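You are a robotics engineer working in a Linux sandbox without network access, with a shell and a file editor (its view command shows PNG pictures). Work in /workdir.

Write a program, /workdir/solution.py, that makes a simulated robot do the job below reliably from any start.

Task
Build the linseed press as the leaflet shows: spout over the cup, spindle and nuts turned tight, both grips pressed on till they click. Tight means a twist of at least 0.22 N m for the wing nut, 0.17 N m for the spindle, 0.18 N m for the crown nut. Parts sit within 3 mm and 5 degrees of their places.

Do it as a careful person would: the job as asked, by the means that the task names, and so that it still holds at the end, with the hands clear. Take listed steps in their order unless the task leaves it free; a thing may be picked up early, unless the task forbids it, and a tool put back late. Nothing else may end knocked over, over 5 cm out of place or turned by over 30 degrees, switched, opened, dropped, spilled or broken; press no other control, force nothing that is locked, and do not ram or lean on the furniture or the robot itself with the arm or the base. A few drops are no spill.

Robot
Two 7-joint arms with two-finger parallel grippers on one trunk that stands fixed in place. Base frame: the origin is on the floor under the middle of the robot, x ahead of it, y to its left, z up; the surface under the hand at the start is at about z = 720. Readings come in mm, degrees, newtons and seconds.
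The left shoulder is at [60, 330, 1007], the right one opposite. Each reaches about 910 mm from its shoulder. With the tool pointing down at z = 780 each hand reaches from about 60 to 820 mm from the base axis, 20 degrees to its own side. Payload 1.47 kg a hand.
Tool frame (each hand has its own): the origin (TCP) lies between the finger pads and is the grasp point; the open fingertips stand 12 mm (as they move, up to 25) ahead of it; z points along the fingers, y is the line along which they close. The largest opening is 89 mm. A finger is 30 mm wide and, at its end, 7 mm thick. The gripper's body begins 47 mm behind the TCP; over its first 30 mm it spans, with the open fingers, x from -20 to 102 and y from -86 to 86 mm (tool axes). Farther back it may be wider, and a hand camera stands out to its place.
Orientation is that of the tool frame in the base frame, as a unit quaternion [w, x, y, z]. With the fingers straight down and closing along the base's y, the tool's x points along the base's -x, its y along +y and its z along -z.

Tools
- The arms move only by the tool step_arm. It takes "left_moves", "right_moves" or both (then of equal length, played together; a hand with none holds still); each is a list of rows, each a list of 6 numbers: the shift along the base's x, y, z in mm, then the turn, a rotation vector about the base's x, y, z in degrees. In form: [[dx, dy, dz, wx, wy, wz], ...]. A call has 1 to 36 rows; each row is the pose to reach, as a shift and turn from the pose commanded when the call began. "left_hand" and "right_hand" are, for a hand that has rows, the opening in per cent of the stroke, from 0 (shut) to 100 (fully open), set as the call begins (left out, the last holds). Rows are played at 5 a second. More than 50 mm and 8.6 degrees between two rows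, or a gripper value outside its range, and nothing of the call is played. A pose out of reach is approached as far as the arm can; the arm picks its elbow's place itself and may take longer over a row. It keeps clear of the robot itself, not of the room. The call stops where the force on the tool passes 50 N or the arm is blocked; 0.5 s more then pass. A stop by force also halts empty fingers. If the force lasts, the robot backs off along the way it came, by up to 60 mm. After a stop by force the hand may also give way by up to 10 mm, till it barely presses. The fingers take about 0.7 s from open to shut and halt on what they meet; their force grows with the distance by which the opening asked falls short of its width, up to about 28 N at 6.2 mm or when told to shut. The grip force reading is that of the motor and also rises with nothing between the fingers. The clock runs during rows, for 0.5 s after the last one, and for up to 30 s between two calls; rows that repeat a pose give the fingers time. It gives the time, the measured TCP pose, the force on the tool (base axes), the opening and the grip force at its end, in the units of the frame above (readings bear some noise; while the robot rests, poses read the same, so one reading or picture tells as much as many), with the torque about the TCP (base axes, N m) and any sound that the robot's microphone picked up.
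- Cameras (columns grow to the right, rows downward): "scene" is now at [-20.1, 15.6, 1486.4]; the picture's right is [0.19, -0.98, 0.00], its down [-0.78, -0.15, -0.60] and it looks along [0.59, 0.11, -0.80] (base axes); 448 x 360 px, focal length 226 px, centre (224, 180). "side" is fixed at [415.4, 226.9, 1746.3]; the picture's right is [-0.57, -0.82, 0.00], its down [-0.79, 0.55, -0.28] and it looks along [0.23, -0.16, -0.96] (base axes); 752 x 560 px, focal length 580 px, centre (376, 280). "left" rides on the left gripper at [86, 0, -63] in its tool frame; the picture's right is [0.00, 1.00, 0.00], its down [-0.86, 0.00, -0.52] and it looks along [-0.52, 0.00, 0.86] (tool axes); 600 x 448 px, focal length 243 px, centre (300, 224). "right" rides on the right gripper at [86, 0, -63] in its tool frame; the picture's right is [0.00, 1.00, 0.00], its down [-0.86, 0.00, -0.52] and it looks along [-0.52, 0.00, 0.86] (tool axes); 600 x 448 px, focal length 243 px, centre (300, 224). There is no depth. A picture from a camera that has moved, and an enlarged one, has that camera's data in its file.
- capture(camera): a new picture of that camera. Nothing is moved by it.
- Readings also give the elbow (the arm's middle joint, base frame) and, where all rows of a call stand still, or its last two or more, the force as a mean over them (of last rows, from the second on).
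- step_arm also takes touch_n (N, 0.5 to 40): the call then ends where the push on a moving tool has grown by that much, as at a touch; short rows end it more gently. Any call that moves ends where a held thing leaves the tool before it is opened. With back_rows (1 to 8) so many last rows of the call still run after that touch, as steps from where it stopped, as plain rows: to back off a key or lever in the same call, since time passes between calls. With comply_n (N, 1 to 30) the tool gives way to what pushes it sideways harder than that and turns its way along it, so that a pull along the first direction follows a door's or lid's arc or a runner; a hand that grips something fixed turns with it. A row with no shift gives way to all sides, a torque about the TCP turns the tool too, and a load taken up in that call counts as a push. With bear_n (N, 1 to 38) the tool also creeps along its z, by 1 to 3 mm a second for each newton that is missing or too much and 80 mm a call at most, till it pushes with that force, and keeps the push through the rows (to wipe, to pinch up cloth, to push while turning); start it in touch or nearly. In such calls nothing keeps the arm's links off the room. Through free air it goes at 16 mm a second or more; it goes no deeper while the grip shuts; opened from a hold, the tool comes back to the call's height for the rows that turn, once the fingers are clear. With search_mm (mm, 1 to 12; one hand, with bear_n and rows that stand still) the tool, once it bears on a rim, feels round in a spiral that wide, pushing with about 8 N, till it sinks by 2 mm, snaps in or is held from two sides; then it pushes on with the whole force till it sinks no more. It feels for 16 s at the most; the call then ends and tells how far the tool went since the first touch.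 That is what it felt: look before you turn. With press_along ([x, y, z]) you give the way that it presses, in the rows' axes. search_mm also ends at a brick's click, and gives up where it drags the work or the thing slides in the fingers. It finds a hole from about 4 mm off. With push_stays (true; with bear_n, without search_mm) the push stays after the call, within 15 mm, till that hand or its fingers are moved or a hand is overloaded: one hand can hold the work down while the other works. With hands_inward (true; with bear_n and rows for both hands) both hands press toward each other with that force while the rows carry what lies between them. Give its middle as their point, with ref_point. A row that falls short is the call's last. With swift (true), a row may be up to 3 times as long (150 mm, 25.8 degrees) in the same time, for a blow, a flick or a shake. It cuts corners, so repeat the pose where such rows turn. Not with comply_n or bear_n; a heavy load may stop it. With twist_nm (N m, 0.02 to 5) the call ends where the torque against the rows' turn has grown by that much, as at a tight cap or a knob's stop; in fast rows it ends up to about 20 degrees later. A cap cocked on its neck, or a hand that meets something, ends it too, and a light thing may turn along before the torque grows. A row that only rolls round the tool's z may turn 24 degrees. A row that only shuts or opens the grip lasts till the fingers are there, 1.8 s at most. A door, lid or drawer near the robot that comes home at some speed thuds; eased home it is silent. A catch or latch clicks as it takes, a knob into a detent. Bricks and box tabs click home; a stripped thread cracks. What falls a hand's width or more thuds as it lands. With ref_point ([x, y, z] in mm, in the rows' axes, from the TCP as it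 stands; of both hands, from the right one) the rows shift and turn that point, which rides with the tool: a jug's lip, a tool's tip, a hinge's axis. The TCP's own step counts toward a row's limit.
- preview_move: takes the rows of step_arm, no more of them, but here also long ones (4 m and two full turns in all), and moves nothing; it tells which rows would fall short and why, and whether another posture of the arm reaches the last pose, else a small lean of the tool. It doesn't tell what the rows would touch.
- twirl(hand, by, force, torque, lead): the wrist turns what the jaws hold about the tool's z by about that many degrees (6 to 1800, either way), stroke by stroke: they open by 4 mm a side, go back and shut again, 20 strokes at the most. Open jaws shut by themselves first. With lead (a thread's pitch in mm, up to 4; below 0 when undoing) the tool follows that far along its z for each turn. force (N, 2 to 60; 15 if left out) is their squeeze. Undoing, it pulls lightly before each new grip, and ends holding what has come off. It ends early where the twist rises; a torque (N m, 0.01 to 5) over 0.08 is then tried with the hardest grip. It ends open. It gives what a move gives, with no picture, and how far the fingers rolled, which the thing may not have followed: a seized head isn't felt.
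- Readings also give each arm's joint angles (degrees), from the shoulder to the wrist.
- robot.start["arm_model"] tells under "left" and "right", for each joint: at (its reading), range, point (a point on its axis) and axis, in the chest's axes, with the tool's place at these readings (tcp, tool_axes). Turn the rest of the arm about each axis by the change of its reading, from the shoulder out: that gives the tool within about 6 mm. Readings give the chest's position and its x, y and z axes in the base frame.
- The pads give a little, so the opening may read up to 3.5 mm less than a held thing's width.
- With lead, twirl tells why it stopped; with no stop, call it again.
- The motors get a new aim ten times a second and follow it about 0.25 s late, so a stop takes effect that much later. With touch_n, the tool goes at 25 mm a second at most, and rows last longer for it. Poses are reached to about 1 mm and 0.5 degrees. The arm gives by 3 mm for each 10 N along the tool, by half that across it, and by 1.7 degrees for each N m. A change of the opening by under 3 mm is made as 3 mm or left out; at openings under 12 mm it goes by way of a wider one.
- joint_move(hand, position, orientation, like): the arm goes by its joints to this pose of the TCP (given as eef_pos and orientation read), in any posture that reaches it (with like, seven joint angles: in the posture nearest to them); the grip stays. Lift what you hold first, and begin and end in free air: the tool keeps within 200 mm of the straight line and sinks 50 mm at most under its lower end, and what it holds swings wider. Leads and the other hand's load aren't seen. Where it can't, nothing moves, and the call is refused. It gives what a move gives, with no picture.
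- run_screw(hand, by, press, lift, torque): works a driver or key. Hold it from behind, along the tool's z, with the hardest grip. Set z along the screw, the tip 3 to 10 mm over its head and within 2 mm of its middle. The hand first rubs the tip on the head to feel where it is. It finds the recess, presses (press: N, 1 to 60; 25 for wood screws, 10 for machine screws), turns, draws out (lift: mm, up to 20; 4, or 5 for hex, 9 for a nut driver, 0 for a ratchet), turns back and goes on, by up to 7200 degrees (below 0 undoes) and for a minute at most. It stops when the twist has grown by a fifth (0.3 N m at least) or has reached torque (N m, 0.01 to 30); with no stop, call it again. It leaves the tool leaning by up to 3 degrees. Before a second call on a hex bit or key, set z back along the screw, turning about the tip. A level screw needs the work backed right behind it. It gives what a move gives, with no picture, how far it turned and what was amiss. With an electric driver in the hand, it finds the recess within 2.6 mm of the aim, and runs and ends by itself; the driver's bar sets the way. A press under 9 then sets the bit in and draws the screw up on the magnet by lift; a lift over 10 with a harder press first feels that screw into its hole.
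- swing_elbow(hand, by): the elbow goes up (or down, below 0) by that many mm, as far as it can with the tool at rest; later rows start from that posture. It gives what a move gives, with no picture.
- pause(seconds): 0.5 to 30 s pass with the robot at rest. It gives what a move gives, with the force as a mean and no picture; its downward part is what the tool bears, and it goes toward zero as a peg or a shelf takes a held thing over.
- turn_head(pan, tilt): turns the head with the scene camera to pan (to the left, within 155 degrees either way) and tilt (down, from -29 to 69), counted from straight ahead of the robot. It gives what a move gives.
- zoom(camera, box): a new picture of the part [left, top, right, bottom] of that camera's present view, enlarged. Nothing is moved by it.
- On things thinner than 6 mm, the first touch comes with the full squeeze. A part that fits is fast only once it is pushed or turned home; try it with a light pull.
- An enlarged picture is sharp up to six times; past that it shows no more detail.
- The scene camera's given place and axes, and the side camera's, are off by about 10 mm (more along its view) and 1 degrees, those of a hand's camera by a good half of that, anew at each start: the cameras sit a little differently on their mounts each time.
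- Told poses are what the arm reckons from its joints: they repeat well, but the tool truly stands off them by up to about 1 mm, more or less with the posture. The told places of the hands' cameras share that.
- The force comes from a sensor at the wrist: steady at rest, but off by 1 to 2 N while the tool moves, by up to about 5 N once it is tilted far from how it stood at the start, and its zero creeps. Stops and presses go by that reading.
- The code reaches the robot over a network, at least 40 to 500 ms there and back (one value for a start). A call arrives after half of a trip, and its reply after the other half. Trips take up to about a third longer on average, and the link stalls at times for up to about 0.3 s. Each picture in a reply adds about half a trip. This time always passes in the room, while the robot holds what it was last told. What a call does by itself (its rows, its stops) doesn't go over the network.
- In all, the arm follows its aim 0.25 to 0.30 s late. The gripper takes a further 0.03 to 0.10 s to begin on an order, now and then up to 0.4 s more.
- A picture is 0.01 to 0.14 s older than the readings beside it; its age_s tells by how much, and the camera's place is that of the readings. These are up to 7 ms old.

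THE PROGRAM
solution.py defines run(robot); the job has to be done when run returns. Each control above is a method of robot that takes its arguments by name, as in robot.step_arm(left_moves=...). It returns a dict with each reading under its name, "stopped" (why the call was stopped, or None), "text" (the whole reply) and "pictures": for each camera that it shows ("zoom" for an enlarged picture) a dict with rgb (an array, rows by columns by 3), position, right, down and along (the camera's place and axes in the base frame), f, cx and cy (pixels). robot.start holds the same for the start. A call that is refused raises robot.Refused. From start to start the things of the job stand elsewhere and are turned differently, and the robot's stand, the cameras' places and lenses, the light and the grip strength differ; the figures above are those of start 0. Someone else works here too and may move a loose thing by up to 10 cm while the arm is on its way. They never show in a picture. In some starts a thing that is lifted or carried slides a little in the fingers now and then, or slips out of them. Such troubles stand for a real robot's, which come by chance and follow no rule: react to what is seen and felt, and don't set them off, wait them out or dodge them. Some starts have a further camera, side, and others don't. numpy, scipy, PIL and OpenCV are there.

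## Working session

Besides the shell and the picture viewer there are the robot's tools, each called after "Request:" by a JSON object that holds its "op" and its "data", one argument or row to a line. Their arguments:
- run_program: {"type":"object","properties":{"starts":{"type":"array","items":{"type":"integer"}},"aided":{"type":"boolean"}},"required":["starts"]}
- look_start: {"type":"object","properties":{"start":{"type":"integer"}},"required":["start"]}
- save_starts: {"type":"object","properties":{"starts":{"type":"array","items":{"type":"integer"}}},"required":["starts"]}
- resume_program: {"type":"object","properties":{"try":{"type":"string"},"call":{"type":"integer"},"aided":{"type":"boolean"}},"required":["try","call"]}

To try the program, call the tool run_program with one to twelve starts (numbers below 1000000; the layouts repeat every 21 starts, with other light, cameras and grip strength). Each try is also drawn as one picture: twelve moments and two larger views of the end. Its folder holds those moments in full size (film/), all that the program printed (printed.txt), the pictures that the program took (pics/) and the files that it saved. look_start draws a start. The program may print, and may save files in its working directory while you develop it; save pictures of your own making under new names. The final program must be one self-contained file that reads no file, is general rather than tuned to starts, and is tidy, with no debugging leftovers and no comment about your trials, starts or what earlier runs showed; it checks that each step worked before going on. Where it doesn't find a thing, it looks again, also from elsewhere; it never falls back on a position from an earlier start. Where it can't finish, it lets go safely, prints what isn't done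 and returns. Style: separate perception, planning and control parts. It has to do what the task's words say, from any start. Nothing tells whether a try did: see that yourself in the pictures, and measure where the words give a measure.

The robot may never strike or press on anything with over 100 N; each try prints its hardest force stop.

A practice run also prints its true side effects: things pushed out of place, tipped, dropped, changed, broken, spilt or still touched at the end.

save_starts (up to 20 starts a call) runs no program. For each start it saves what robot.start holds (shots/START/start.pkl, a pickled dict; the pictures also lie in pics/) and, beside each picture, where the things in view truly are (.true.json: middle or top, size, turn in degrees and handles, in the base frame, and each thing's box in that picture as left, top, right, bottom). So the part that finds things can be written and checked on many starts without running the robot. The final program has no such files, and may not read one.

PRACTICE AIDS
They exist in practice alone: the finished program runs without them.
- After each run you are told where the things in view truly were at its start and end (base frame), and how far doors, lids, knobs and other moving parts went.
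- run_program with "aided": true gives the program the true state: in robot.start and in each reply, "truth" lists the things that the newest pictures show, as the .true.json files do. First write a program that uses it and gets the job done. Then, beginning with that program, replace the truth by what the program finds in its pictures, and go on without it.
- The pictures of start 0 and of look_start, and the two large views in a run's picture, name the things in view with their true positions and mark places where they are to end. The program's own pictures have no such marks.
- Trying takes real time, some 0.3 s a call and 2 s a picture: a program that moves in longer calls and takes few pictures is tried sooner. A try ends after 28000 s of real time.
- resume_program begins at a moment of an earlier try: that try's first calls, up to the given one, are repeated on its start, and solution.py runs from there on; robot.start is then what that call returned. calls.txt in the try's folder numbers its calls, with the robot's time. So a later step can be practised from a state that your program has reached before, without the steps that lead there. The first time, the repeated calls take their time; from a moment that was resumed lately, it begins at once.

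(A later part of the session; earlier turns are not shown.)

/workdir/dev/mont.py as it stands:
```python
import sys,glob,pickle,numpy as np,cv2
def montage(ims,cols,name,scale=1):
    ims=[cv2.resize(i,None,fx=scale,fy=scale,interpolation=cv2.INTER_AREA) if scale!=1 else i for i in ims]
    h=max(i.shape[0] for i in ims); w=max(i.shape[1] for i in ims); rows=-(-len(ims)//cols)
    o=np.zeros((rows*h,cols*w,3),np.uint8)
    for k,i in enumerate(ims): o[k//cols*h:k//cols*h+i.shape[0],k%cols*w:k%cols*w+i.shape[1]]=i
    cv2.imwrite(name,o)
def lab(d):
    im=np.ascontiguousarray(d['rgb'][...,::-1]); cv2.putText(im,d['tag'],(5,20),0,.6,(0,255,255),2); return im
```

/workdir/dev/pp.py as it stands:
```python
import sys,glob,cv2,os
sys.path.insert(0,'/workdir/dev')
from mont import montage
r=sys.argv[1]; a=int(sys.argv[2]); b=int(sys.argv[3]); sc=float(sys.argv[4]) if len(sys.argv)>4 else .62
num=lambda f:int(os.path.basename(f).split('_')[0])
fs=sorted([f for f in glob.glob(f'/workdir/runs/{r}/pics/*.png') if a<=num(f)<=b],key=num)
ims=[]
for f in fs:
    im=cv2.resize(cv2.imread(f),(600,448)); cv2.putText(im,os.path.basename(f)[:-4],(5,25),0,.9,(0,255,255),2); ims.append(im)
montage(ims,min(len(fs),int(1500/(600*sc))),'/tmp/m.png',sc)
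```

View /tmp/m.png

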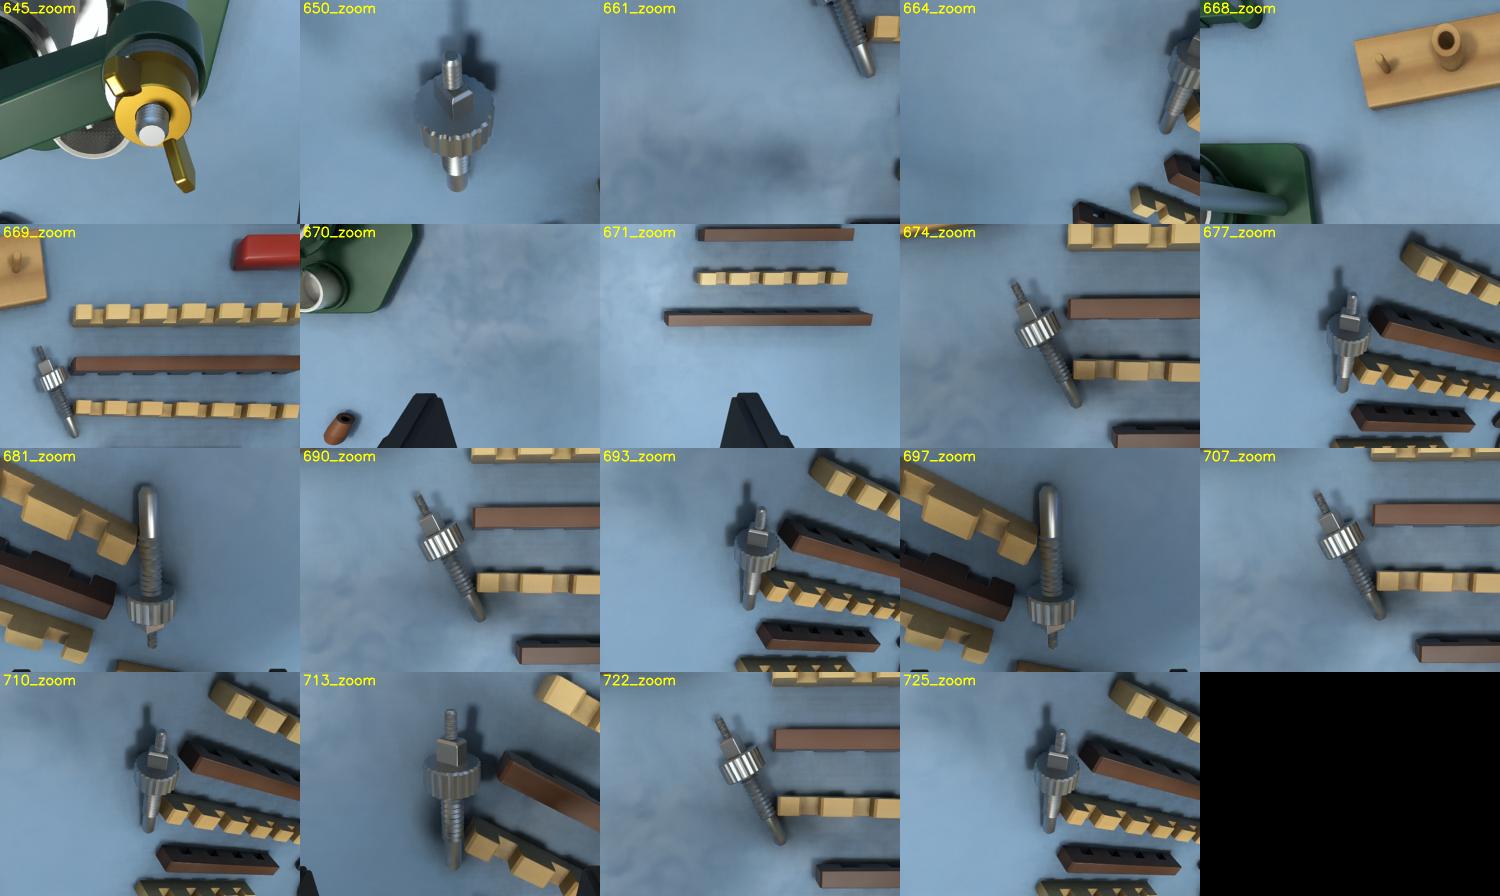

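```bash
cd /workdir && cat src/f_planning.py src/g_grasps.py
```

```text
# =============================================================================
# Planning: postures of the arms and free ways for them
# =============================================================================

DOWN = turn(y=180)
FINGER_MARGINS = (0.9, 4.0)  # mm: the least that will do, and what is comfortable
BODY_MARGINS = (4.0, 8.0)
TRAVEL_MARGIN = 22.0
LINK_RADIUS = 52.0
SAFE_FRONT = 500.0  # what falls nearer the robot than this may roll off the table


class Chain:
    """The joints of one arm."""

    FREE = [0, 1, 3, 4, 5]  # the upper arm's roll stays at zero, which keeps the elbow up
    ROLL_LIMIT = 166.0
    STRAIGHT = 28.0  # the elbow's angle when the arm is all but stretched
    TUCKED = (-5, 0, 95, 0, 90)  # the middle joints with the hand drawn in and high up
    LEVER = 200.0  # mm, by which an error in the tool's direction is weighed against one in its place
    APART = 280.0  # mm that the wrist keeps from the other arm's shoulder

    def __init__(self, start, side):
        model = start["arm_model"][side]
        chest = frame(start["chest position"], np.array(start["chest axes"]).T)
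        self.zero, self.limits = np.array(model["at"]), np.array(model["range"])
        self.points = apply(chest, model["point"])
        self.axes = unit(np.array(model["axis"]) @ chest[:3, :3].T)
        self.tool = chest @ frame(model["tcp"], np.array(model["tool_axes"]).T)
        self.shoulder = self.points[0]
        self.shunned = []
        self.roll_sense = float(np.sign(self.axes[6] @ self.tool[:3, 2]))
        self.longest = norm(self.points[3] - self.points[1]) + norm(self.points[5] - self.points[3])
        self.twists = np.zeros((7, 4, 4))
        for twist, point, axis in zip(self.twists, self.points, self.axes):
            twist[:3, :3] = np.cross(np.eye(3), axis)
            twist[:3, 3] = np.cross(point, axis)

    def forward(self, angles):
        """The tool poses for rows of joint angles, and a point and the axis of each joint."""
        turns = np.radians(angles - self.zero)[..., None, None]
        steps = np.eye(4) + np.sin(turns) * self.twists + (1 - np.cos(turns)) * (self.twists @ self.twists)
        for k in range(1, 7):
            steps[:, k] = steps[:, k - 1] @ steps[:, k]
        points, axes = (np.einsum("njab,jb->nja", steps[..., :3, :3], v) for v in (self.points, self.axes))
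        return steps[:, 6] @ self.tool, points + steps[..., :3, 3], axes

    def point_at(self, aims):
        """Angles, with no roll, that bring the TCP and the tool's z to aims, and by how much each is missed."""
        outward = aims[:, :3] - self.shoulder
        angles = np.tile([0.0, 0, 0, 90, 0, 80, 0], (len(aims), 1))
        angles[:, 0] = np.degrees(np.arctan2(outward[:, 1], outward[:, 0])) * self.axes[0, 2]
        error, busy = np.zeros((len(aims), 6)), np.arange(len(aims))
        for _ in range(30):
            tools, points, axes = self.forward(angles[busy])
            error[busy] = aims[busy] - self.aims_of(tools)
            slope = np.concatenate([np.cross(axes, tools[:, None, :3, 3] - points),
                                    np.cross(axes, self.LEVER * tools[:, None, :3, 2])], axis=2)[:, self.FREE]
            damped = slope @ slope.transpose(0, 2, 1) + 30 * np.eye(len(self.FREE))
            step = np.degrees(np.linalg.solve(damped, slope @ error[busy, :, None]))[..., 0]
            largest = np.abs(step).max(1)
            angles[np.ix_(busy, self.FREE)] += step / np.maximum(largest / 18, 1)[:, None]
            angles[:, 3] = np.maximum(angles[:, 3], self.STRAIGHT)
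            busy = busy[largest > 0.1]
            if not len(busy):
                break
        return angles, np.linalg.norm(error, axis=1)

    def aims_of(self, poses):
        return np.column_stack([poses[:, :3, 3], self.LEVER * poses[:, :3, 2]])

    def solve(self, poses):
        """Joint angles for each pose, and a cost that is infinite where it is out of reach."""
        poses = np.asarray(poses)
        aims, which = np.unique(np.round(self.aims_of(poses)), axis=0, return_inverse=True)
        angles, missed = self.point_at(aims)
        angles, missed, tools, points, axes = (values[which] for values in (angles, missed, *self.forward(angles)))
        sine = np.einsum("na,na->n", np.cross(tools[:, :3, 0], poses[:, :3, 0]), axes[:, 6])
        angles[:, 6] = np.degrees(np.arctan2(sine, np.einsum("na,na->n", tools[:, :3, 0], poses[:, :3, 0])))
        spare = self.longest - np.linalg.norm(points[:, 5] - self.shoulder, axis=1)
        cost = (0.012 * np.abs(angles[:, 6]) + 0.02 * np.abs(angles[:, 4])
                + 0.15 * np.maximum(25 - spare, 0) + 0.15 * np.maximum(15 - np.abs(angles[:, 5]), 0))
        across = -poses[:, 1, 3] * np.sign(self.shoulder[1])
        apart = np.linalg.norm(points[:, 5:, :2] - self.shoulder[:2] * (1, -1), axis=2).min(1)
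        good = self.allows(angles) & (missed < 2) & (spare > 6) & (across < 260) & (apart > self.APART)
        return angles, np.where(good, cost + self.dislike(poses), np.inf)

    def dislike(self, poses):
        """An extra cost for the poses that are much like one that has led to trouble."""
        costs = np.zeros(len(poses))
        for other in self.shunned:
            offsets = inverse(other) @ poses
            costs += 12 * ((np.linalg.norm(offsets[:, :3, 3], axis=1) < 25) & (offsets[:, 2, 2] > 0.98)
                           & (np.abs(offsets[:, 1, 1]) > 0.94))
        return costs

    def allows(self, angles):
        within = np.all((angles > self.limits[:, 0] + 6) & (angles < self.limits[:, 1] - 6), axis=-1)
        return within & (angles[..., 3] >= self.STRAIGHT) & (np.abs(angles[..., 6]) < self.ROLL_LIMIT)

    def links_clear(self, angles, terrain, margin=0.0):
        """For each posture, whether the forearm and the wrist stay off everything."""
        _, points, axes = self.forward(angles)
        elbow, wrist, flange = points[:, 3], points[:, 5], points[:, 6]
        back, outward = np.sign(self.shoulder[1]) * axes[:, 4:6].transpose(1, 0, 2)
        bulge = [wrist + length * back + 38 * outward for length in (0, 45, 90, 135)]
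        spine = np.stack([*np.linspace(elbow, wrist - 10 * outward, 9), *bulge, (wrist + flange) / 2, flange], axis=1)
        return terrain.room(spine, LINK_RADIUS + margin).min(1) > 0


def cloud(solids, spacing):
    return thinned(np.vstack([solid.surface(spacing / 2) for solid in solids]), spacing).astype(np.float32)


HAND_BODY = cloud([
    Prism([(-24, -47), (-37, -95), (-37, -160), (37, -160), (37, -95), (24, -47)], -50, 50, turn(x=90)),
    block((-58, -35), (-20, 20), (-120, -80)),
    Prism([(75, -58), (103, -58), (103, -90), (35, -130), (35, -110), (75, -85)], -13, 13, turn(x=90)),
    Lathe([(0, -260), (40, -260), (40, -160), (0, -160)]),
], 8)
FINGER_CLOUD = cloud([solid.placed(turn(x=90)) for solid in FINGER.solids[:3]], 3)


@functools.cache
def hand_clouds(*openings):
    """Points on the fingers at these openings, and on all the rest of the hand, in the tool frame."""
    fingers, knuckles = [], []
    for opening in openings:
        inner, tip = opening / 2, fingertip(opening)
        outer = min(inner + 52, 87)
        fingers.append(FINGER_CLOUD + np.float32([0, inner, tip]))
        knuckles.append(cloud([
            block((-14, 14), (inner + 3, inner + 20), (tip - 62, tip - 38)),
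            Prism([(inner + 7, tip - 40), (inner + 33, tip - 54), (outer, tip - 60 - 0.15 * opening), (outer, tip - 92),
                   (45, -115), (inner, tip - 60)], -8, 8, turn(z=90) @ turn(x=90))], 7))
    fingers, knuckles = (np.vstack([*half, np.vstack(half) * np.float32([1, -1, 1])]) for half in (fingers, knuckles))
    return fingers, np.vstack([thinned(knuckles, 7), HAND_BODY])


def hand_clear(poses, openings, terrain, level=0):
    """For each tool pose, whether the hand is off everything, barely (level 0) or comfortably (level 1)."""
    fingers, body = hand_clouds(*(round(opening) for opening in openings))
    clear = terrain.clear(poses, body, BODY_MARGINS[level])
    clear[clear] = terrain.clear(poses[clear], fingers, FINGER_MARGINS[level])
    return clear


class Router:
    """Finds free ways for a hand. load holds points on what it carries, in the tool frame."""

    def __init__(self, chain, terrain, opening, load):
        self.chain, self.terrain, self.opening = chain, terrain, opening
        self.points = thinned(np.vstack([*hand_clouds(round(opening)), load]), 12).astype(np.float32)

    def roomy(self, poses, angles):
        return (self.terrain.clear(poses, self.points, TRAVEL_MARGIN)
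                & self.chain.links_clear(angles, self.terrain, TRAVEL_MARGIN / 2))

    def rate(self, poses):
        """The cost of each pose as a place to stop at; infinite where it is out of reach or near anything."""
        angles, costs = self.chain.solve(poses)
        within = np.isfinite(costs)
        if within.any():
            costs[within] += np.where(self.roomy(poses[within], angles[within]), 0, np.inf)
        return costs

    def over(self, end, level):
        """A roomy pose at that level from which the way to the end is straight and free, with its joint angles."""
        inward, rise = -heading(bearing(end[:3, 3] - self.chain.shoulder)), max(level - end[2, 3], 0)
        backs = np.array([0, 12, 25, 50, 80, 120, 170, 230])
        poses = np.array([moved(end, rise * Z + back * inward) for back in backs])
        angles, costs = self.chain.solve(poses)
        if abs(angles[0, 6]) > self.chain.ROLL_LIMIT:
            costs[0] = 0
        for k in np.flatnonzero(np.isfinite(costs) & (backs <= 1.5 * rise) & self.roomy(poses, angles)):
            if k == 0 or self.slope_is_free(end, poses[k], int((rise + backs[k]) / 4)):
                return poses[k], angles[k]
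        return None

    def slope_is_free(self, low, high, count):
        """Whether the hand can go straight up a slope from a pose close to something."""
        way = np.array([between(low, high, share) for share in np.linspace(0, 1, count)[2:]])
        return (hand_clear(way, (self.opening,), self.terrain).all()
                and self.terrain.clear(way, self.points, BODY_MARGINS[0]).all()
                and self.chain.links_clear(np.linspace(*self.chain.solve([low, high])[0], 10), self.terrain).all())

    def route(self, start, goal, ceiling=TABLE + 490):
        """The lowest two poses, over the start and over the goal, between which the joints can swing freely."""
        for level in np.arange(min(start[2, 3], goal[2, 3]), ceiling, 30):
            ends = self.over(start, level), self.over(goal, level)
            if all(ends):
                angles = np.linspace(ends[0][1], ends[1][1], int(np.abs(ends[1][1] - ends[0][1]).max() / 1.5) + 10)
                if self.roomy(self.chain.forward(angles)[0], angles).all():
                    return ends
        return None

    def top_of(self, pose):
        """The pose raised till it is roomy, or as far as the arm reaches."""
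        poses = np.array([shift(z=rise) @ pose for rise in range(0, 250, 10)])
        angles, costs = self.chain.solve(poses)
        onward = np.isfinite(costs[1:]) & ~self.roomy(poses, angles)[:-1]
        return poses[np.argmin(np.append(onward, False))]

    def is_free(self, first, last, ends):
        """Whether the joints can swing between two postures. The margin may be small near the two ends of a way."""
        angles = np.linspace(first, last, int(np.abs((last - first) * (1, 1, 0, 0.7, 0.5, 0.5, 0.2)).max() / 0.4) + 2)
        poses = self.chain.forward(angles)[0]
        away = np.min([np.linalg.norm(poses[:, :3, 3] - end[:3, 3], axis=1) for end in ends], axis=0)
        if not (self.chain.allows(last) and np.all(poses[:, 2, 2] < -0.15)
                and self.chain.links_clear(angles, self.terrain).all()):
            return False
        for margin, beyond in ((TRAVEL_MARGIN, 110), (14.0, 65), (BODY_MARGINS[1], 25), (BODY_MARGINS[0], 0)):
            if not self.terrain.clear(poses[away > beyond], self.points, margin).all():
                return False
            poses, away = poses[away <= beyond], away[away <= beyond]
        return True

    def detour(self, start, goal):
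        """Postures along a winding way, found by trying at random from both ends up to a tucked arm, or None."""
        dice, halves = np.random.default_rng(0), []
        for root in self.chain.solve([start, goal])[0]:
            ways, tucked = [[root]], np.array([root[0], *Chain.TUCKED, root[6]])
            for _ in range(1500):
                way = ways[int(len(ways) * dice.random() ** 0.5)]
                share, stray = dice.random(), dice.normal(size=7) * (4, 4, 0, 8, 10, 10, 20)
                posture = way[-1] + share * (stray + 0.15 * (tucked - way[-1]))
                if self.is_free(way[-1], posture, (start, goal)):
                    ways.append(way + [posture])
                    if self.is_free(posture, tucked, (start, goal)):
                        break
            else:
                return None
            halves.append(ways[-1] + [tucked])
        postures, way = halves[0][1:] + halves[1][::-1], halves[0][:1]
        while postures:
            free = [k for k, posture in enumerate(postures) if self.is_free(way[-1], posture, (start, goal))]
            if not free:
                return None
            way.append(postures[free[-1]])
            postures = postures[free[-1] + 1:]
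        return np.array(way[1:])

    def foot(self, start, goal):
        """A low stop beside the goal, so that a load rises late and far from the table's edge, or None."""
        poses = [start]
        for end in (goal, start):
            level = TABLE + 50 - apply(frame(axes=end), self.points)[:, 2].min()
            poses += [frame((*goal[:2, 3], level) + reach * heading(angle), end)
                      for reach in range(70, 260, 20) for angle in range(0, 360, 20)]
        poses = np.array(poses)
        angles = self.chain.solve([goal, *poses])[0]
        before, after = (np.linalg.norm(poses[:, :2, 3] - end[:2, 3], axis=1) + 3 * np.abs(angles[1:] - posture).max(1)
                         for end, posture in ((start, angles[1]), (goal, angles[0])))
        costs = 0.6 * before + 2 * after + 3 * np.maximum(SAFE_FRONT - poses[:, 0, 3], 0)
        costs[1:] += 12 * self.rate(poses[1:])
        for k in np.argsort(costs)[:24:2]:
            if costs[k] < costs[0] and self.route(start, poses[k], max(poses[k, 2, 3], start[2, 3]) + 65):
                return poses[k]
        return None


LINE_OF_SIGHT = turn(y=-18)[:3, 2]  # in the tool frame: where the camera sees well past the fingers


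def viewpoints(spot, ranges):
    """Tool poses from which the camera looks at a spot from these distances, and the way that each looks."""
    axes = np.array([turn(z=angle) @ turn(x=aside) @ DOWN @ turn(y=pitch) for angle in range(0, 360, 30)
                     for aside in (0, -25, 25) for pitch in (-20, 0, 18, 40)] * len(ranges))
< truncated lines 271-281 >
... 105, 120, 135, 150, 165, 180)  # of the fingers against the part's axis
PICK_GAPS = (8.0, 3.5)  # mm between each finger and the part on the way in
RELEASE_GAPS = (6.0, 3.0)
LEAN_COST = 0.07  # per degree that the tool leans
SIGHT_LINE = np.linspace(CAMERA_MOUNT[:3, 3], (40, 0, -20), 12, dtype=np.float32)  # from the camera towards the pads


class Grasp:
    """A tool pose in a part's frame. overhang leads from where the pads press to the part's middle."""

    def __init__(self, pose, width, cost=0.0, overhang=np.zeros(3)):
        self.pose, self.width, self.cost, self.overhang = pose, width, cost, overhang

    def opening(self, gap):
        return min(self.width + 2 * gap, STROKE)


def fits_in_hand(points, width):
    """Whether a part with these points in the tool frame touches the pads only."""
    x, y, z = np.abs(points[:, 0]), np.abs(points[:, 1]), points[:, 2]
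    on_fingers = (x < 18) & (z < fingertip(width) + 1) & (y > width / 2 + 0.3)
    on_palm = (x < 105) & (y < 55) & (z < -42)
    return not np.any(on_fingers | on_palm)


@functools.cache
def grasps(kind, hold, tilt):
    """The ways to close the pads on a hold with the fingers tilted that far from pointing down its axis."""
    flip = turn(y=180 * (tilt > 90))
    tilt = min(tilt, 180 - tilt)
    tip, (bottom, top) = fingertip(hold.width), sorted(flip[2, 2] * np.array(hold.span))
    line = np.column_stack([np.zeros((40, 2)), np.linspace(bottom, top, 40)])
    points = thinned(kind.shape.surface, 2.5)
    found = []
    for signed in {tilt, -tilt}:
        axes = turn(y=signed) @ DOWN
        ends = apply(axes, [(x, 0, z) for x in (-TIP_X, TIP_X) for z in (tip - TIP_RADIUS, tip - 36)])
        ahead = -np.sign(signed) or 1
        beyonds = (9, 12, 15.8, 22, 3.7 + 23.2 * np.cos(np.radians(tilt))) if tilt else (15.8,)
        for lowest, beyond in itertools.product(np.arange(bottom - 7, top - 2.9, 2), beyonds):
            sideways = ahead * (beyond - TIP_RADIUS - (ahead * ends[:, 0]).max())
            pose = moved(axes, (sideways, 0, lowest + TIP_RADIUS - ends[:, 2].min()))
            x, _, z = apply(inverse(pose), line).T
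            on_pad = (np.abs(x) < PAD_HALF - 1.5) & (z < tip - PAD_SETBACK) & (z > tip - PAD_LENGTH)
            length = on_pad.mean() * (top - bottom)
            if length < min(3.5, 0.5 * (top - bottom)):
                continue
            depth = tip - z[on_pad].min()
            cost = (hold.cost + 4 * (1 - min(length / min(top - bottom, 18), 1)) + 0.08 * abs(x[on_pad].mean())
                    + 0.5 * max(min(12, top - bottom + 3) - depth, 0) + 0.02 * depth)
            for angle in hold.turns if kind.period else (0,):
                place = hold.place @ turn(z=angle) @ shift(y=hold.wall) @ flip
                grasp = Grasp(place @ pose, hold.width, cost, kind.shape.middle - apply(place, line[on_pad].mean(0)))
                if fits_in_hand(apply(inverse(grasp.pose), points), hold.width):
                    found.append(grasp)
    return found


def alike(period, pose):
    """All poses in which a part with that period is the same as in this one."""
    return [pose @ turn(z=angle) for angle in range(0, 360, period or 15)]


class Site:
    """One end of a transfer: the poses that the part may have there, and the rise from which the hand comes down.

    steepest limits the lean of the tool, and slant the sine of the angle by which the closing line is off level.
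    short is how far over its pose the part may be let go.
    """

    def __init__(self, poses, rise, gaps, costs=0.0, steepest=76.0, slant=0.55, short=0.0):
        self.poses, self.rise, self.gaps = np.array(poses), rise, gaps
        self.steepest, self.slant, self.short = steepest, slant, short
        self.costs = np.broadcast_to(costs, len(self.poses))

    def rate(self, chain, candidates, terrain, budgets):
        """For each grasp: its least cost here, the part's pose for that, and how far the fingers may open."""
        tools = self.poses[None] @ np.array([grasp.pose for grasp in candidates])[:, None]
        tools[..., 2, 3] += self.short
        leans = arccos(-tools[..., 2, 2])
        slants = np.abs(tools[..., 2, 1])
        overhangs = np.einsum("pab,gb->gpa", self.poses[:, :2, :3], np.array([grasp.overhang for grasp in candidates]))
        costs = self.costs + LEAN_COST * leans + 25 * slants + 0.07 * np.linalg.norm(overhangs, axis=2)
        costs[(leans > self.steepest) | (slants > self.slant) | (costs > budgets[:, None])] = np.inf
        width, (wide, narrow) = candidates[0].width, map(candidates[0].opening, self.gaps)

        def add(rating):
            left = costs < budgets[:, None]
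            costs[~left] = np.inf
            if left.any():
                costs[left] += rating(tools[left])

        def reach(poses):
            angles, strain = chain.solve(poses)
            return np.where(chain.links_clear(angles, terrain), strain / 2, np.inf)

        def crowding(poses):
            rating = np.where(hand_clear(poses, (width, narrow), terrain), 2.5, np.inf)
            rating[rating == 2.5] -= 1.5 * hand_clear(poses[rating == 2.5], (width, narrow), terrain, 1)
            rating[rating == 1.0] -= hand_clear(poses[rating == 1.0], (width, wide), terrain, 1)
            return rating

        finger = FINGER_CLOUD[::9] + np.float32([0, width / 2, fingertip(width)])
        add(lambda poses: np.where(terrain.clear(poses, finger, FINGER_MARGINS[0]), 0, np.inf))
        add(reach)
        add(lambda poses: reach(shift(z=self.rise) @ poses))
        add(crowding)
        add(lambda poses: np.where(terrain.clear(poses, SIGHT_LINE, 8), 0, 2))
        rows, best = np.arange(len(candidates)), costs.argmin(1)
        roomy = np.isfinite(costs[rows, best])
        roomy[roomy] = hand_clear(tools[rows, best][roomy], (width, wide), terrain)
        return costs[rows, best], self.poses[best], np.where(roomy, wide, narrow)


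Transfer = collections.namedtuple("Transfer", "cost side grasp source pick_opening target release_opening")


def plan_transfer(kind, source, target, terrain, chains, budget=60.0, handles=()):
    """The cheapest way for one hand to take the part from one site to the other, or None."""
    best, holds = None, [*kind.holds, *handles]
    leans = {hold: [np.unique(np.round([lean(pose @ hold.place) for pose in site.poses[::5]]))
                    for site in (source, target)] for hold in holds}

    def least_cost(tilt, hold):
        off = [np.abs(tilt - angles).min() for angles in leans[hold]]
        return hold.cost + LEAN_COST * sum(off) if off[0] <= source.steepest and off[1] <= target.steepest else np.inf

    for tilt, hold, side in sorted(itertools.product(TILTS, holds, chains), key=lambda way: least_cost(*way[:2])):
        if least_cost(tilt, hold) >= budget:
            break
        candidates = grasps(kind, hold, tilt)
        costs = np.array([grasp.cost for grasp in candidates])
        ends = []
        for site in (source, target):
            keep = np.flatnonzero(costs < budget)
            candidates, costs, ends = [candidates[k] for k in keep], costs[keep], [values[keep] for values in ends]
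            if candidates:
                more, *end = site.rate(chains[side], candidates, terrain, budget - costs)
                costs, ends = costs + more, ends + end
        if candidates and costs.min() < budget:
            k = costs.argmin()
            budget = costs[k]
            best = Transfer(budget, side, candidates[k], *(values[k] for values in ends))
    return best


def picking_site(thing, terrain):
    """Where a part lies, and how far it has to rise to come clear of a peg or rod that it may be on."""
    kind, points = thing.kind, thing.points[::10]
    poses = alike(kind.period, thing.pose)
    if kind.two_ended and lean(thing.pose) > 30:
        poses += alike(kind.period, thing.pose @ shift(z=kind.shape.high[2]) @ turn(x=180))
    return Site(poses, max(55.0, 30 - terrain.room(points, 1.5).min()), PICK_GAPS)


def staging_site(thing, terrain, righting=False):
    """Bare spots in easy reach of both hands, with poses that lean no more than the part does, or (righting) less."""
    kind = thing.kind
    bare = cv2.distanceTransform((terrain.coarse < TABLE + 1).astype(np.uint8), cv2.DIST_L2, 5) * COARSE
    spots = np.mgrid[340:640:15, -300:301:15].reshape(2, -1).T.astype(float)
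    room = bare[terrain.cells(spots, COARSE)] - kind.shape.radius
    away = np.linalg.norm(spots - thing.middle[:2], axis=1)
    costs = (0.08 * np.maximum(70 - room, 0) + 0.012 * np.linalg.norm((spots - (480, 0)) * (1, 0.7), axis=1)
             + 0.004 * away + np.where((room < 12) | (away < 60), np.inf, 0))
    rests = [rest for rest in kind.staged if rest < lean(thing.pose) + (-15 if righting else 20)] or kind.staged[:1]
    poses, pose_costs = [], []
    for _ in range(4):
        best = costs.argmin()
        for rest in rests:
            for angle in range(0, 360 if rest else kind.period or 1, 30):
                pose = kind.resting(*spots[best], angle, rest)
                variants = alike(kind.period, pose)
                poses += variants
                pose_costs += [costs[best] + 0.15 * rest + 3 * pose[0, 2] * (rest > 45)] * len(variants)
        costs[np.linalg.norm(spots - spots[best], axis=1) < 90] = np.inf
    return Site(poses, 30, RELEASE_GAPS, np.array(pose_costs), slant=0.66)


def fingertips_at(point, opening, angles, leans=(0,)):
    """Tool poses that bring the lowest part of the fingertips to a point."""
    poses = []
    for tilt, angle in itertools.product(leans, angles):
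        axes = turn(z=angle) @ turn(y=tilt) @ DOWN
        corner = apply(axes, (-TIP_X * np.sign(tilt), 0, fingertip(opening) - TIP_RADIUS))
        poses.append(moved(axes, point + TIP_RADIUS * Z - corner))
    return np.array(poses)


def best_reach(poses, costs, opening, terrain, chains, ways=((0, 0, 40),)):
    """The side and the index of the cheapest pose that a hand can take, and can go on from by each of the ways.

    None if there is no such pose.
    """
    options = []
    for side, chain in chains.items():
        totals = np.zeros(len(poses)) + (costs[side] if isinstance(costs, dict) else costs)
        for way in ((0, 0, 0), *ways):
            left = np.isfinite(totals)
            if left.any():
                ends = poses[left]
                ends[:, :3, 3] += np.broadcast_to(way, (len(poses), 3))[left]
                angles, strain = chain.solve(ends)
                clear = np.isfinite(strain) & chain.links_clear(angles, terrain)
                clear[clear] = hand_clear(ends[clear], (opening,), terrain)
                totals[left] += np.where(clear, strain, np.inf)
        options.append((totals.min(), side, int(totals.argmin())))
    return min(options)[1:] if np.isfinite(min(options)[0]) else None


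# The hand comes down to pose at that opening, shuts, and goes by way over the table.
Haul = collections.namedtuple("Haul", "side pose opening way")
HAUL_ASIDES = (0, -25, 25, -50, 50)  # by how much the way may miss the shoulder


def free_run(thing, direction, terrain, longest=110):
    """The way that a thing can slide in a direction with some room all round it."""
    points = thing.points[::10] + 14 * Z
    free = [terrain.room(points + length * direction, 12).min() > 0 for length in range(20, longest + 1, 10)]
    return 10 * (free + [False]).index(False) * direction


def drag(thing, terrain, chains):
    """A haul in which the fingers shut on a part and draw it nearer. Shutting turns a long part that lies askew."""
    kind, whole, others = thing.kind, terrain(), terrain(thing)
    lies_long = kind.period == 180 or 60 < lean(thing.pose) < 120
    for skew in (0, 12, -12, 24, -24, 36, -36, 48, -48) if lies_long else (0,):
        turned = Thing(kind, turned_about(thing.pose, thing.middle, skew * Z))
        site = picking_site(turned, others)
        plan = (others.room(turned.points[::10] + 4 * Z, BODY_MARGINS[0] / 2).min() > 0
                and plan_transfer(kind, site, site, others, chains, handles=kind.handles))
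        if not plan:
            continue
        pose, chain = plan.source @ plan.grasp.pose, {plan.side: chains[plan.side]}
        lever = norm((apply(pose, 12 * Z) - thing.middle)[:2])
        opening = plan.pick_opening if not skew else STROKE if hand_clear(pose[None], (STROKE,), whole)[0] else 65
        if lever * np.radians(abs(skew)) > 13 or (skew and not hand_clear(pose[None], (opening,), whole)[0]):
            continue
        outward = bearing(thing.middle - chains[plan.side].shoulder)
        run = min((free_run(turned, -heading(outward + aside), others) for aside in HAUL_ASIDES),
                  key=lambda run: run @ heading(outward))
        for way in (run, run / 2, np.zeros(3)):
            stops = way / 2, way, way + 40 * Z
            if (skew or way.any()) and best_reach(pose[None], 0, plan.release_opening, others, chain, stops):
                return Haul(plan.side, pose, opening, way)
    return None


def rake(thing, terrain, chains):
    """A haul in which the shut fingertips hook behind an edge of a part and draw it nearer."""
    whole, others, (fingers, body) = terrain(), terrain(thing), hand_clouds(0)
    alone = Terrain(np.full(others.coarse.shape, TABLE + 1, np.float32), [thing.points])
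    reach = np.arange(-thing.kind.shape.radius - 10, thing.kind.shape.radius + 10, 4)
    spots = np.array([(*thing.middle[:2] + offset, TABLE) for offset in itertools.product(reach, reach)])
    spots = spots[alone.room(spots + 16 * Z, 14) < 0]
    poses, ways, costs = [], [], []
    for chain, aside in itertools.product(chains.values(), HAUL_ASIDES):
        outward = bearing(thing.middle - chain.shoulder) + aside
        run = free_run(thing, -heading(outward), others)
        for tip in fingertips_at(np.zeros(3), 0, (outward + 180,), (0, 15, 30, 45, 55, 64)) if run.any() else ():
            points = spots[:, None] + apply(tip, fingers)
            offsets = [np.zeros(3), *(9 * unit(run) + wide * heading(outward + 90) for wide in (-9, 0, 9))]
            here, *back = (-alone.room(points + offset, FINGER_MARGINS[0]).min(1) for offset in offsets)
            for spot, height, steps in zip(spots, here + 0.2, np.transpose(back - here)):
                for way in (run, run / 2) if steps[1] > 4 else ():
                    poses.append(moved(tip, spot + height * Z))
                    ways.append(way)
                    lever = abs(np.cross(spot - thing.middle, unit(way))[2])
                    costs.append(0.1 * (lever + height - norm(way)) - np.clip(steps.min(), 0, 9) + 0.04 * abs(aside))
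    if not poses:
        return None
    poses, ways = np.array(poses), np.array(ways)
    costs = np.where(whole.clear(poses, body, BODY_MARGINS[0]), costs, np.inf)
    found = best_reach(poses, costs, 0, others, chains, ((0, 0, 40), ways / 3, ways * 2 / 3, ways))
    return Haul(found[0], poses[found[1]], 0, ways[found[1]]) if found else None
```

```bash
cd /workdir && ls runs/052_start430/pics | sort -n | grep png | tail -100 | tr '\n' ' '; cat src/j_steps.py
```

```text
777_zoom.png 778_zoom.png 851_zoom.png 856_zoom.png 859_zoom.png 864_zoom.png 877_zoom.png 879_zoom.png 880_zoom.png 890_zoom.png 901_zoom.png 905_zoom.png 908_zoom.png 912_zoom.png 919_zoom.png 927_zoom.png 936_zoom.png 938_zoom.png 939_zoom.png 945_right.png 946_zoom.png 953_zoom.png 955_zoom.png 956_zoom.png 960_zoom.png 970_zoom.png 978_zoom.png 981_zoom.png 984_zoom.png 995_zoom.png 997_zoom.png 998_zoom.png 1004_right.png 1005_zoom.png 1012_zoom.png 1014_zoom.png 1015_zoom.png 1019_zoom.png 1029_zoom.png 1037_zoom.png 1040_zoom.png 1045_zoom.png 1057_zoom.png 1058_zoom.png 1068_zoom.png 1080_zoom.png 1084_zoom.png 1087_zoom.png 1093_zoom.png 1096_zoom.png 1100_zoom.png 1106_zoom.png 1108_zoom.png 1111_zoom.png 1113_zoom.png 1114_zoom.png 1118_zoom.png 1122_zoom.png 1124_zoom.png 1125_zoom.png 1135_zoom.png 1146_zoom.png 1150_zoom.png 1153_zoom.png 1156_zoom.png 1159_zoom.png 1160_zoom.png 1161_zoom.png 1162_zoom.png 1165_zoom.png 1169_zoom.png 1175_zoom.png 1176_zoom.png 1177_zoom.png 1178_zoom.png 1179_left.png 1181_zoom.png 1182_zoom.png 1183_zoom.png 1184_zoom.png 1185_right.png 1187_zoom.png 1188_zoom.png 1189_zoom.png 1190_zoom.png 1191_left.png 1193_zoom.png 1194_zoom.png 1195_zoom.png 1196_zoom.png 1197_right.png 1201_zoom.png 1204_zoom.png 1207_zoom.png 1216_zoom.png 1218_zoom.png 1219_zoom.png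 1224_left.png 1225_zoom.png 1229_zoom.png 

# =============================================================================
# Planning: the leaflet
# =============================================================================

HOVER = 20.0  # mm between a part and its guide while the hand looks at both
ROD = Shape(Lathe([(0, 120), (3.9, 120, 0), (3.9, 180), (3, ROD_TOP), (0, ROD_TOP)]))
RODS = Shape(*[solid for x in (-ROD_X, ROD_X) for solid in ROD.placed(shift(x))])
DRIVE = Shape(Lathe([(0, 78), (2.9, 78), (2.9, 91.5), (0, 91.5)], drawn=False), SPINDLE_WITH_DRIVE.solids[1])

# travel: from where the thread first bears to the seat. enough: the twist that the task asks for.
# aim: the twist to go for. stroke and opening: how the fingers get round the part for a new grip.
Thread = collections.namedtuple("Thread", "pitch travel enough aim stroke opening")
WING_NUT_THREAD = Thread(1.25, 7.8, 0.22, 0.42, 180, 50)
SPINDLE_THREAD = Thread(1.75, 10, 0.17, 0.33, 280, 40)
CROWN_THREAD = Thread(1.0, 6.3, 0.18, 0.33, 280, 40)


class Step:
    """One part to fit.

    guide is the shape that leads it in; that stands at place in the frame of the part of step `on`,
    or of the base. seat is the part's pose in the guide's frame; the two first meet `entry` over it.
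    The hand brings the part down to `short` over its seat; from there it drops, or is screwed or pressed.
    turned is a shape that shows how the guide has been left turned by the screwing before.
    """

    def __init__(self, kind, guide, seat, entry, on=None, place=np.eye(4), short=0.0,
                 thread=None, snaps=False, turned=None):
        self.kind, self.guide, self.seat, self.entry, self.on, self.place = kind, guide, seat, entry, on, place
        self.short, self.thread, self.snaps, self.turned = thread.travel if thread else short, thread, snaps, turned
        self.drops = bool(short) and not snaps
        self.period = 0 if thread else kind.period

    def carrier(self, scene):
        return scene.base if self.on is None else scene.built[self.on]

    def guide_pose(self, scene):
        return self.carrier(scene).pose @ self.place

    def seat_pose(self, scene):
        return self.guide_pose(scene) @ self.seat

    def site(self, scene):
        return Site(alike(self.period, self.seat_pose(scene)), self.entry + HOVER - self.short, RELEASE_GAPS,
                    steepest=61.0, short=self.short)

    def height_of(self, pose, scene):
        """How far over its seat a part with this pose is on its guide, or None if it is not on it."""
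        seat, middle = self.seat_pose(scene), self.kind.shape.middle
        offset = apply(pose, middle) - apply(frame(seat[:3, 3], pose if self.kind.period else seat), middle)
        tilt = min(lean(pose), 180 - lean(pose)) if self.kind.two_ended else lean(pose)
        cocked = tilt > (7 if self.thread or self.kind.soft else 4.5)
        askew = self.period and abs(wrap(yaw(pose) - yaw(seat), self.period)) > 5
        return None if norm(offset[:2]) > 7 or cocked or askew else offset[2]


ROD_PLACES = [shift(x) for x in (-ROD_X, ROD_X)]
STEPS = [
    Step(CUP, BASE.shape, shift(0, SEAT_Y, 13.7), 5),
    Step(PAN, BASE.shape, shift(z=51.7), 6, short=2),
    Step(PLATE, PAN.shape, shift(z=3), 14, on=1, short=3),
    Step(RING, PLATE.shape, shift(), 14, on=2, short=4.5),
    Step(PUCK, RING.shape, shift(z=12), 10, on=3),
    Step(RING, RING.shape, shift(z=17.9), 18, on=3),
    Step(RING, RING.shape, shift(z=17.9), 4, on=5),
    Step(PISTON, RING.shape, shift(z=0.2), 22, on=6),
    *[Step(PILLAR, ROD, shift(z=13.7), ROD_TOP - 13.7, place=place) for place in ROD_PLACES],
    Step(CROSSHEAD, RODS, shift(z=138.7), ROD_TOP - 138.7),
    *[Step(WASHER, ROD, shift(z=156.3), ROD_TOP - 156.3, place=place) for place in ROD_PLACES],
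    *[Step(WING_NUT, ROD, shift(z=162.6), ROD_TOP - 162.6, place=place, thread=WING_NUT_THREAD)
      for place in ROD_PLACES],
    Step(SPINDLE, CROSSHEAD.shape, shift(z=-10.5), 34, on=10, thread=SPINDLE_THREAD),
    Step(BAR, SPINDLE_WITH_DRIVE, shift(z=67.2), 24.3, on=15, turned=DRIVE),
    Step(CROWN, SPINDLE_WITH_DRIVE, shift(z=79.1), 12.4, on=15, thread=CROWN_THREAD),
    Step(GRIP, BAR.shape, shift(-PIN_X, 0, 11), PIN_TOP - 11, on=16, short=2.5, snaps=True, turned=BAR.shape),
    Step(GRIP, BAR.shape, shift(PIN_X, 0, 11), PIN_TOP - 11, on=16, short=2.5, snaps=True),
]


def hemmed_in(scene, chains, kinds):
    """The loose parts of these kinds that no hand could take in their turn, with the press grown in the way."""
    later, found = copy.copy(scene), []
    later.built, later.loose = list(scene.built), [thing for thing in scene.loose if thing.kind is RACK]
    for step in STEPS[len(scene.built):]:
        last_of_its_kind = all(other.kind is not step.kind for other in STEPS[len(later.built) + 1:])
        for thing in scene.loose if last_of_its_kind and step.kind in kinds else ():
            if thing.kind is step.kind and norm((thing.middle - scene.base.middle)[:2]) < 240:
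                terrain = later.terrain()
                sites = picking_site(thing, terrain), staging_site(thing, terrain)
                if not plan_transfer(thing.kind, *sites, terrain, chains, 45):
                    found.append(thing)
        later.built.append(Thing(step.kind, step.seat_pose(later)))
        if step.kind is BAR:
            later.lost = [Thing(BAR, later.built[-1].pose @ turn(z=angle)) for angle in (45, 90, 135)]
    return found


def base_haul(scene, chains):
    """Where no hand could turn a nut on the far rod: a haul that draws the base a little nearer by the other one."""
    near, far = sorted((apply(scene.base.pose @ place, (0, 0, 0)) for place in ROD_PLACES),
                       key=lambda rod: min(norm((rod - chain.shoulder)[:2]) for chain in chains.values()))
    side = min(chains, key=lambda side: norm((far - chains[side].shoulder)[:2]))
    inward, lengths = -heading(bearing(far - chains[side].shoulder)), np.arange(0, 60, 2)
    uprights = np.vstack([fingertips_at(far + length * inward + (ROD_TOP + HOVER) * Z, 20, (bearing(inward),))
                          for length in lengths])
    within = np.isfinite(chains[side].solve(uprights)[1])
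    if within[0]:
        return None
    way = min(lengths[np.argmax(within) or -1] + 14, 49) * inward
    points = scene.base.points
    beside_rod = points[np.linalg.norm((points - near)[:, :2], axis=1) > 6]
    terrain = Terrain(scene.unknown, [beside_rod, *(thing.points for thing in scene.loose)])
    poses = fingertips_at(near + (ROD_TOP - 60) * Z, 8, bearing(inward) + np.array([90, -90]))
    found = best_reach(poses, 0, 30, terrain, {side: chains[side]}, ((0, 0, 70), way))
    return found and Haul(side, poses[found[1]], 30, way)
```

```bash
cd /workdir && python3 dev/pp.py 052_start430 877 1058 0.41
```

```text
(no output)
```

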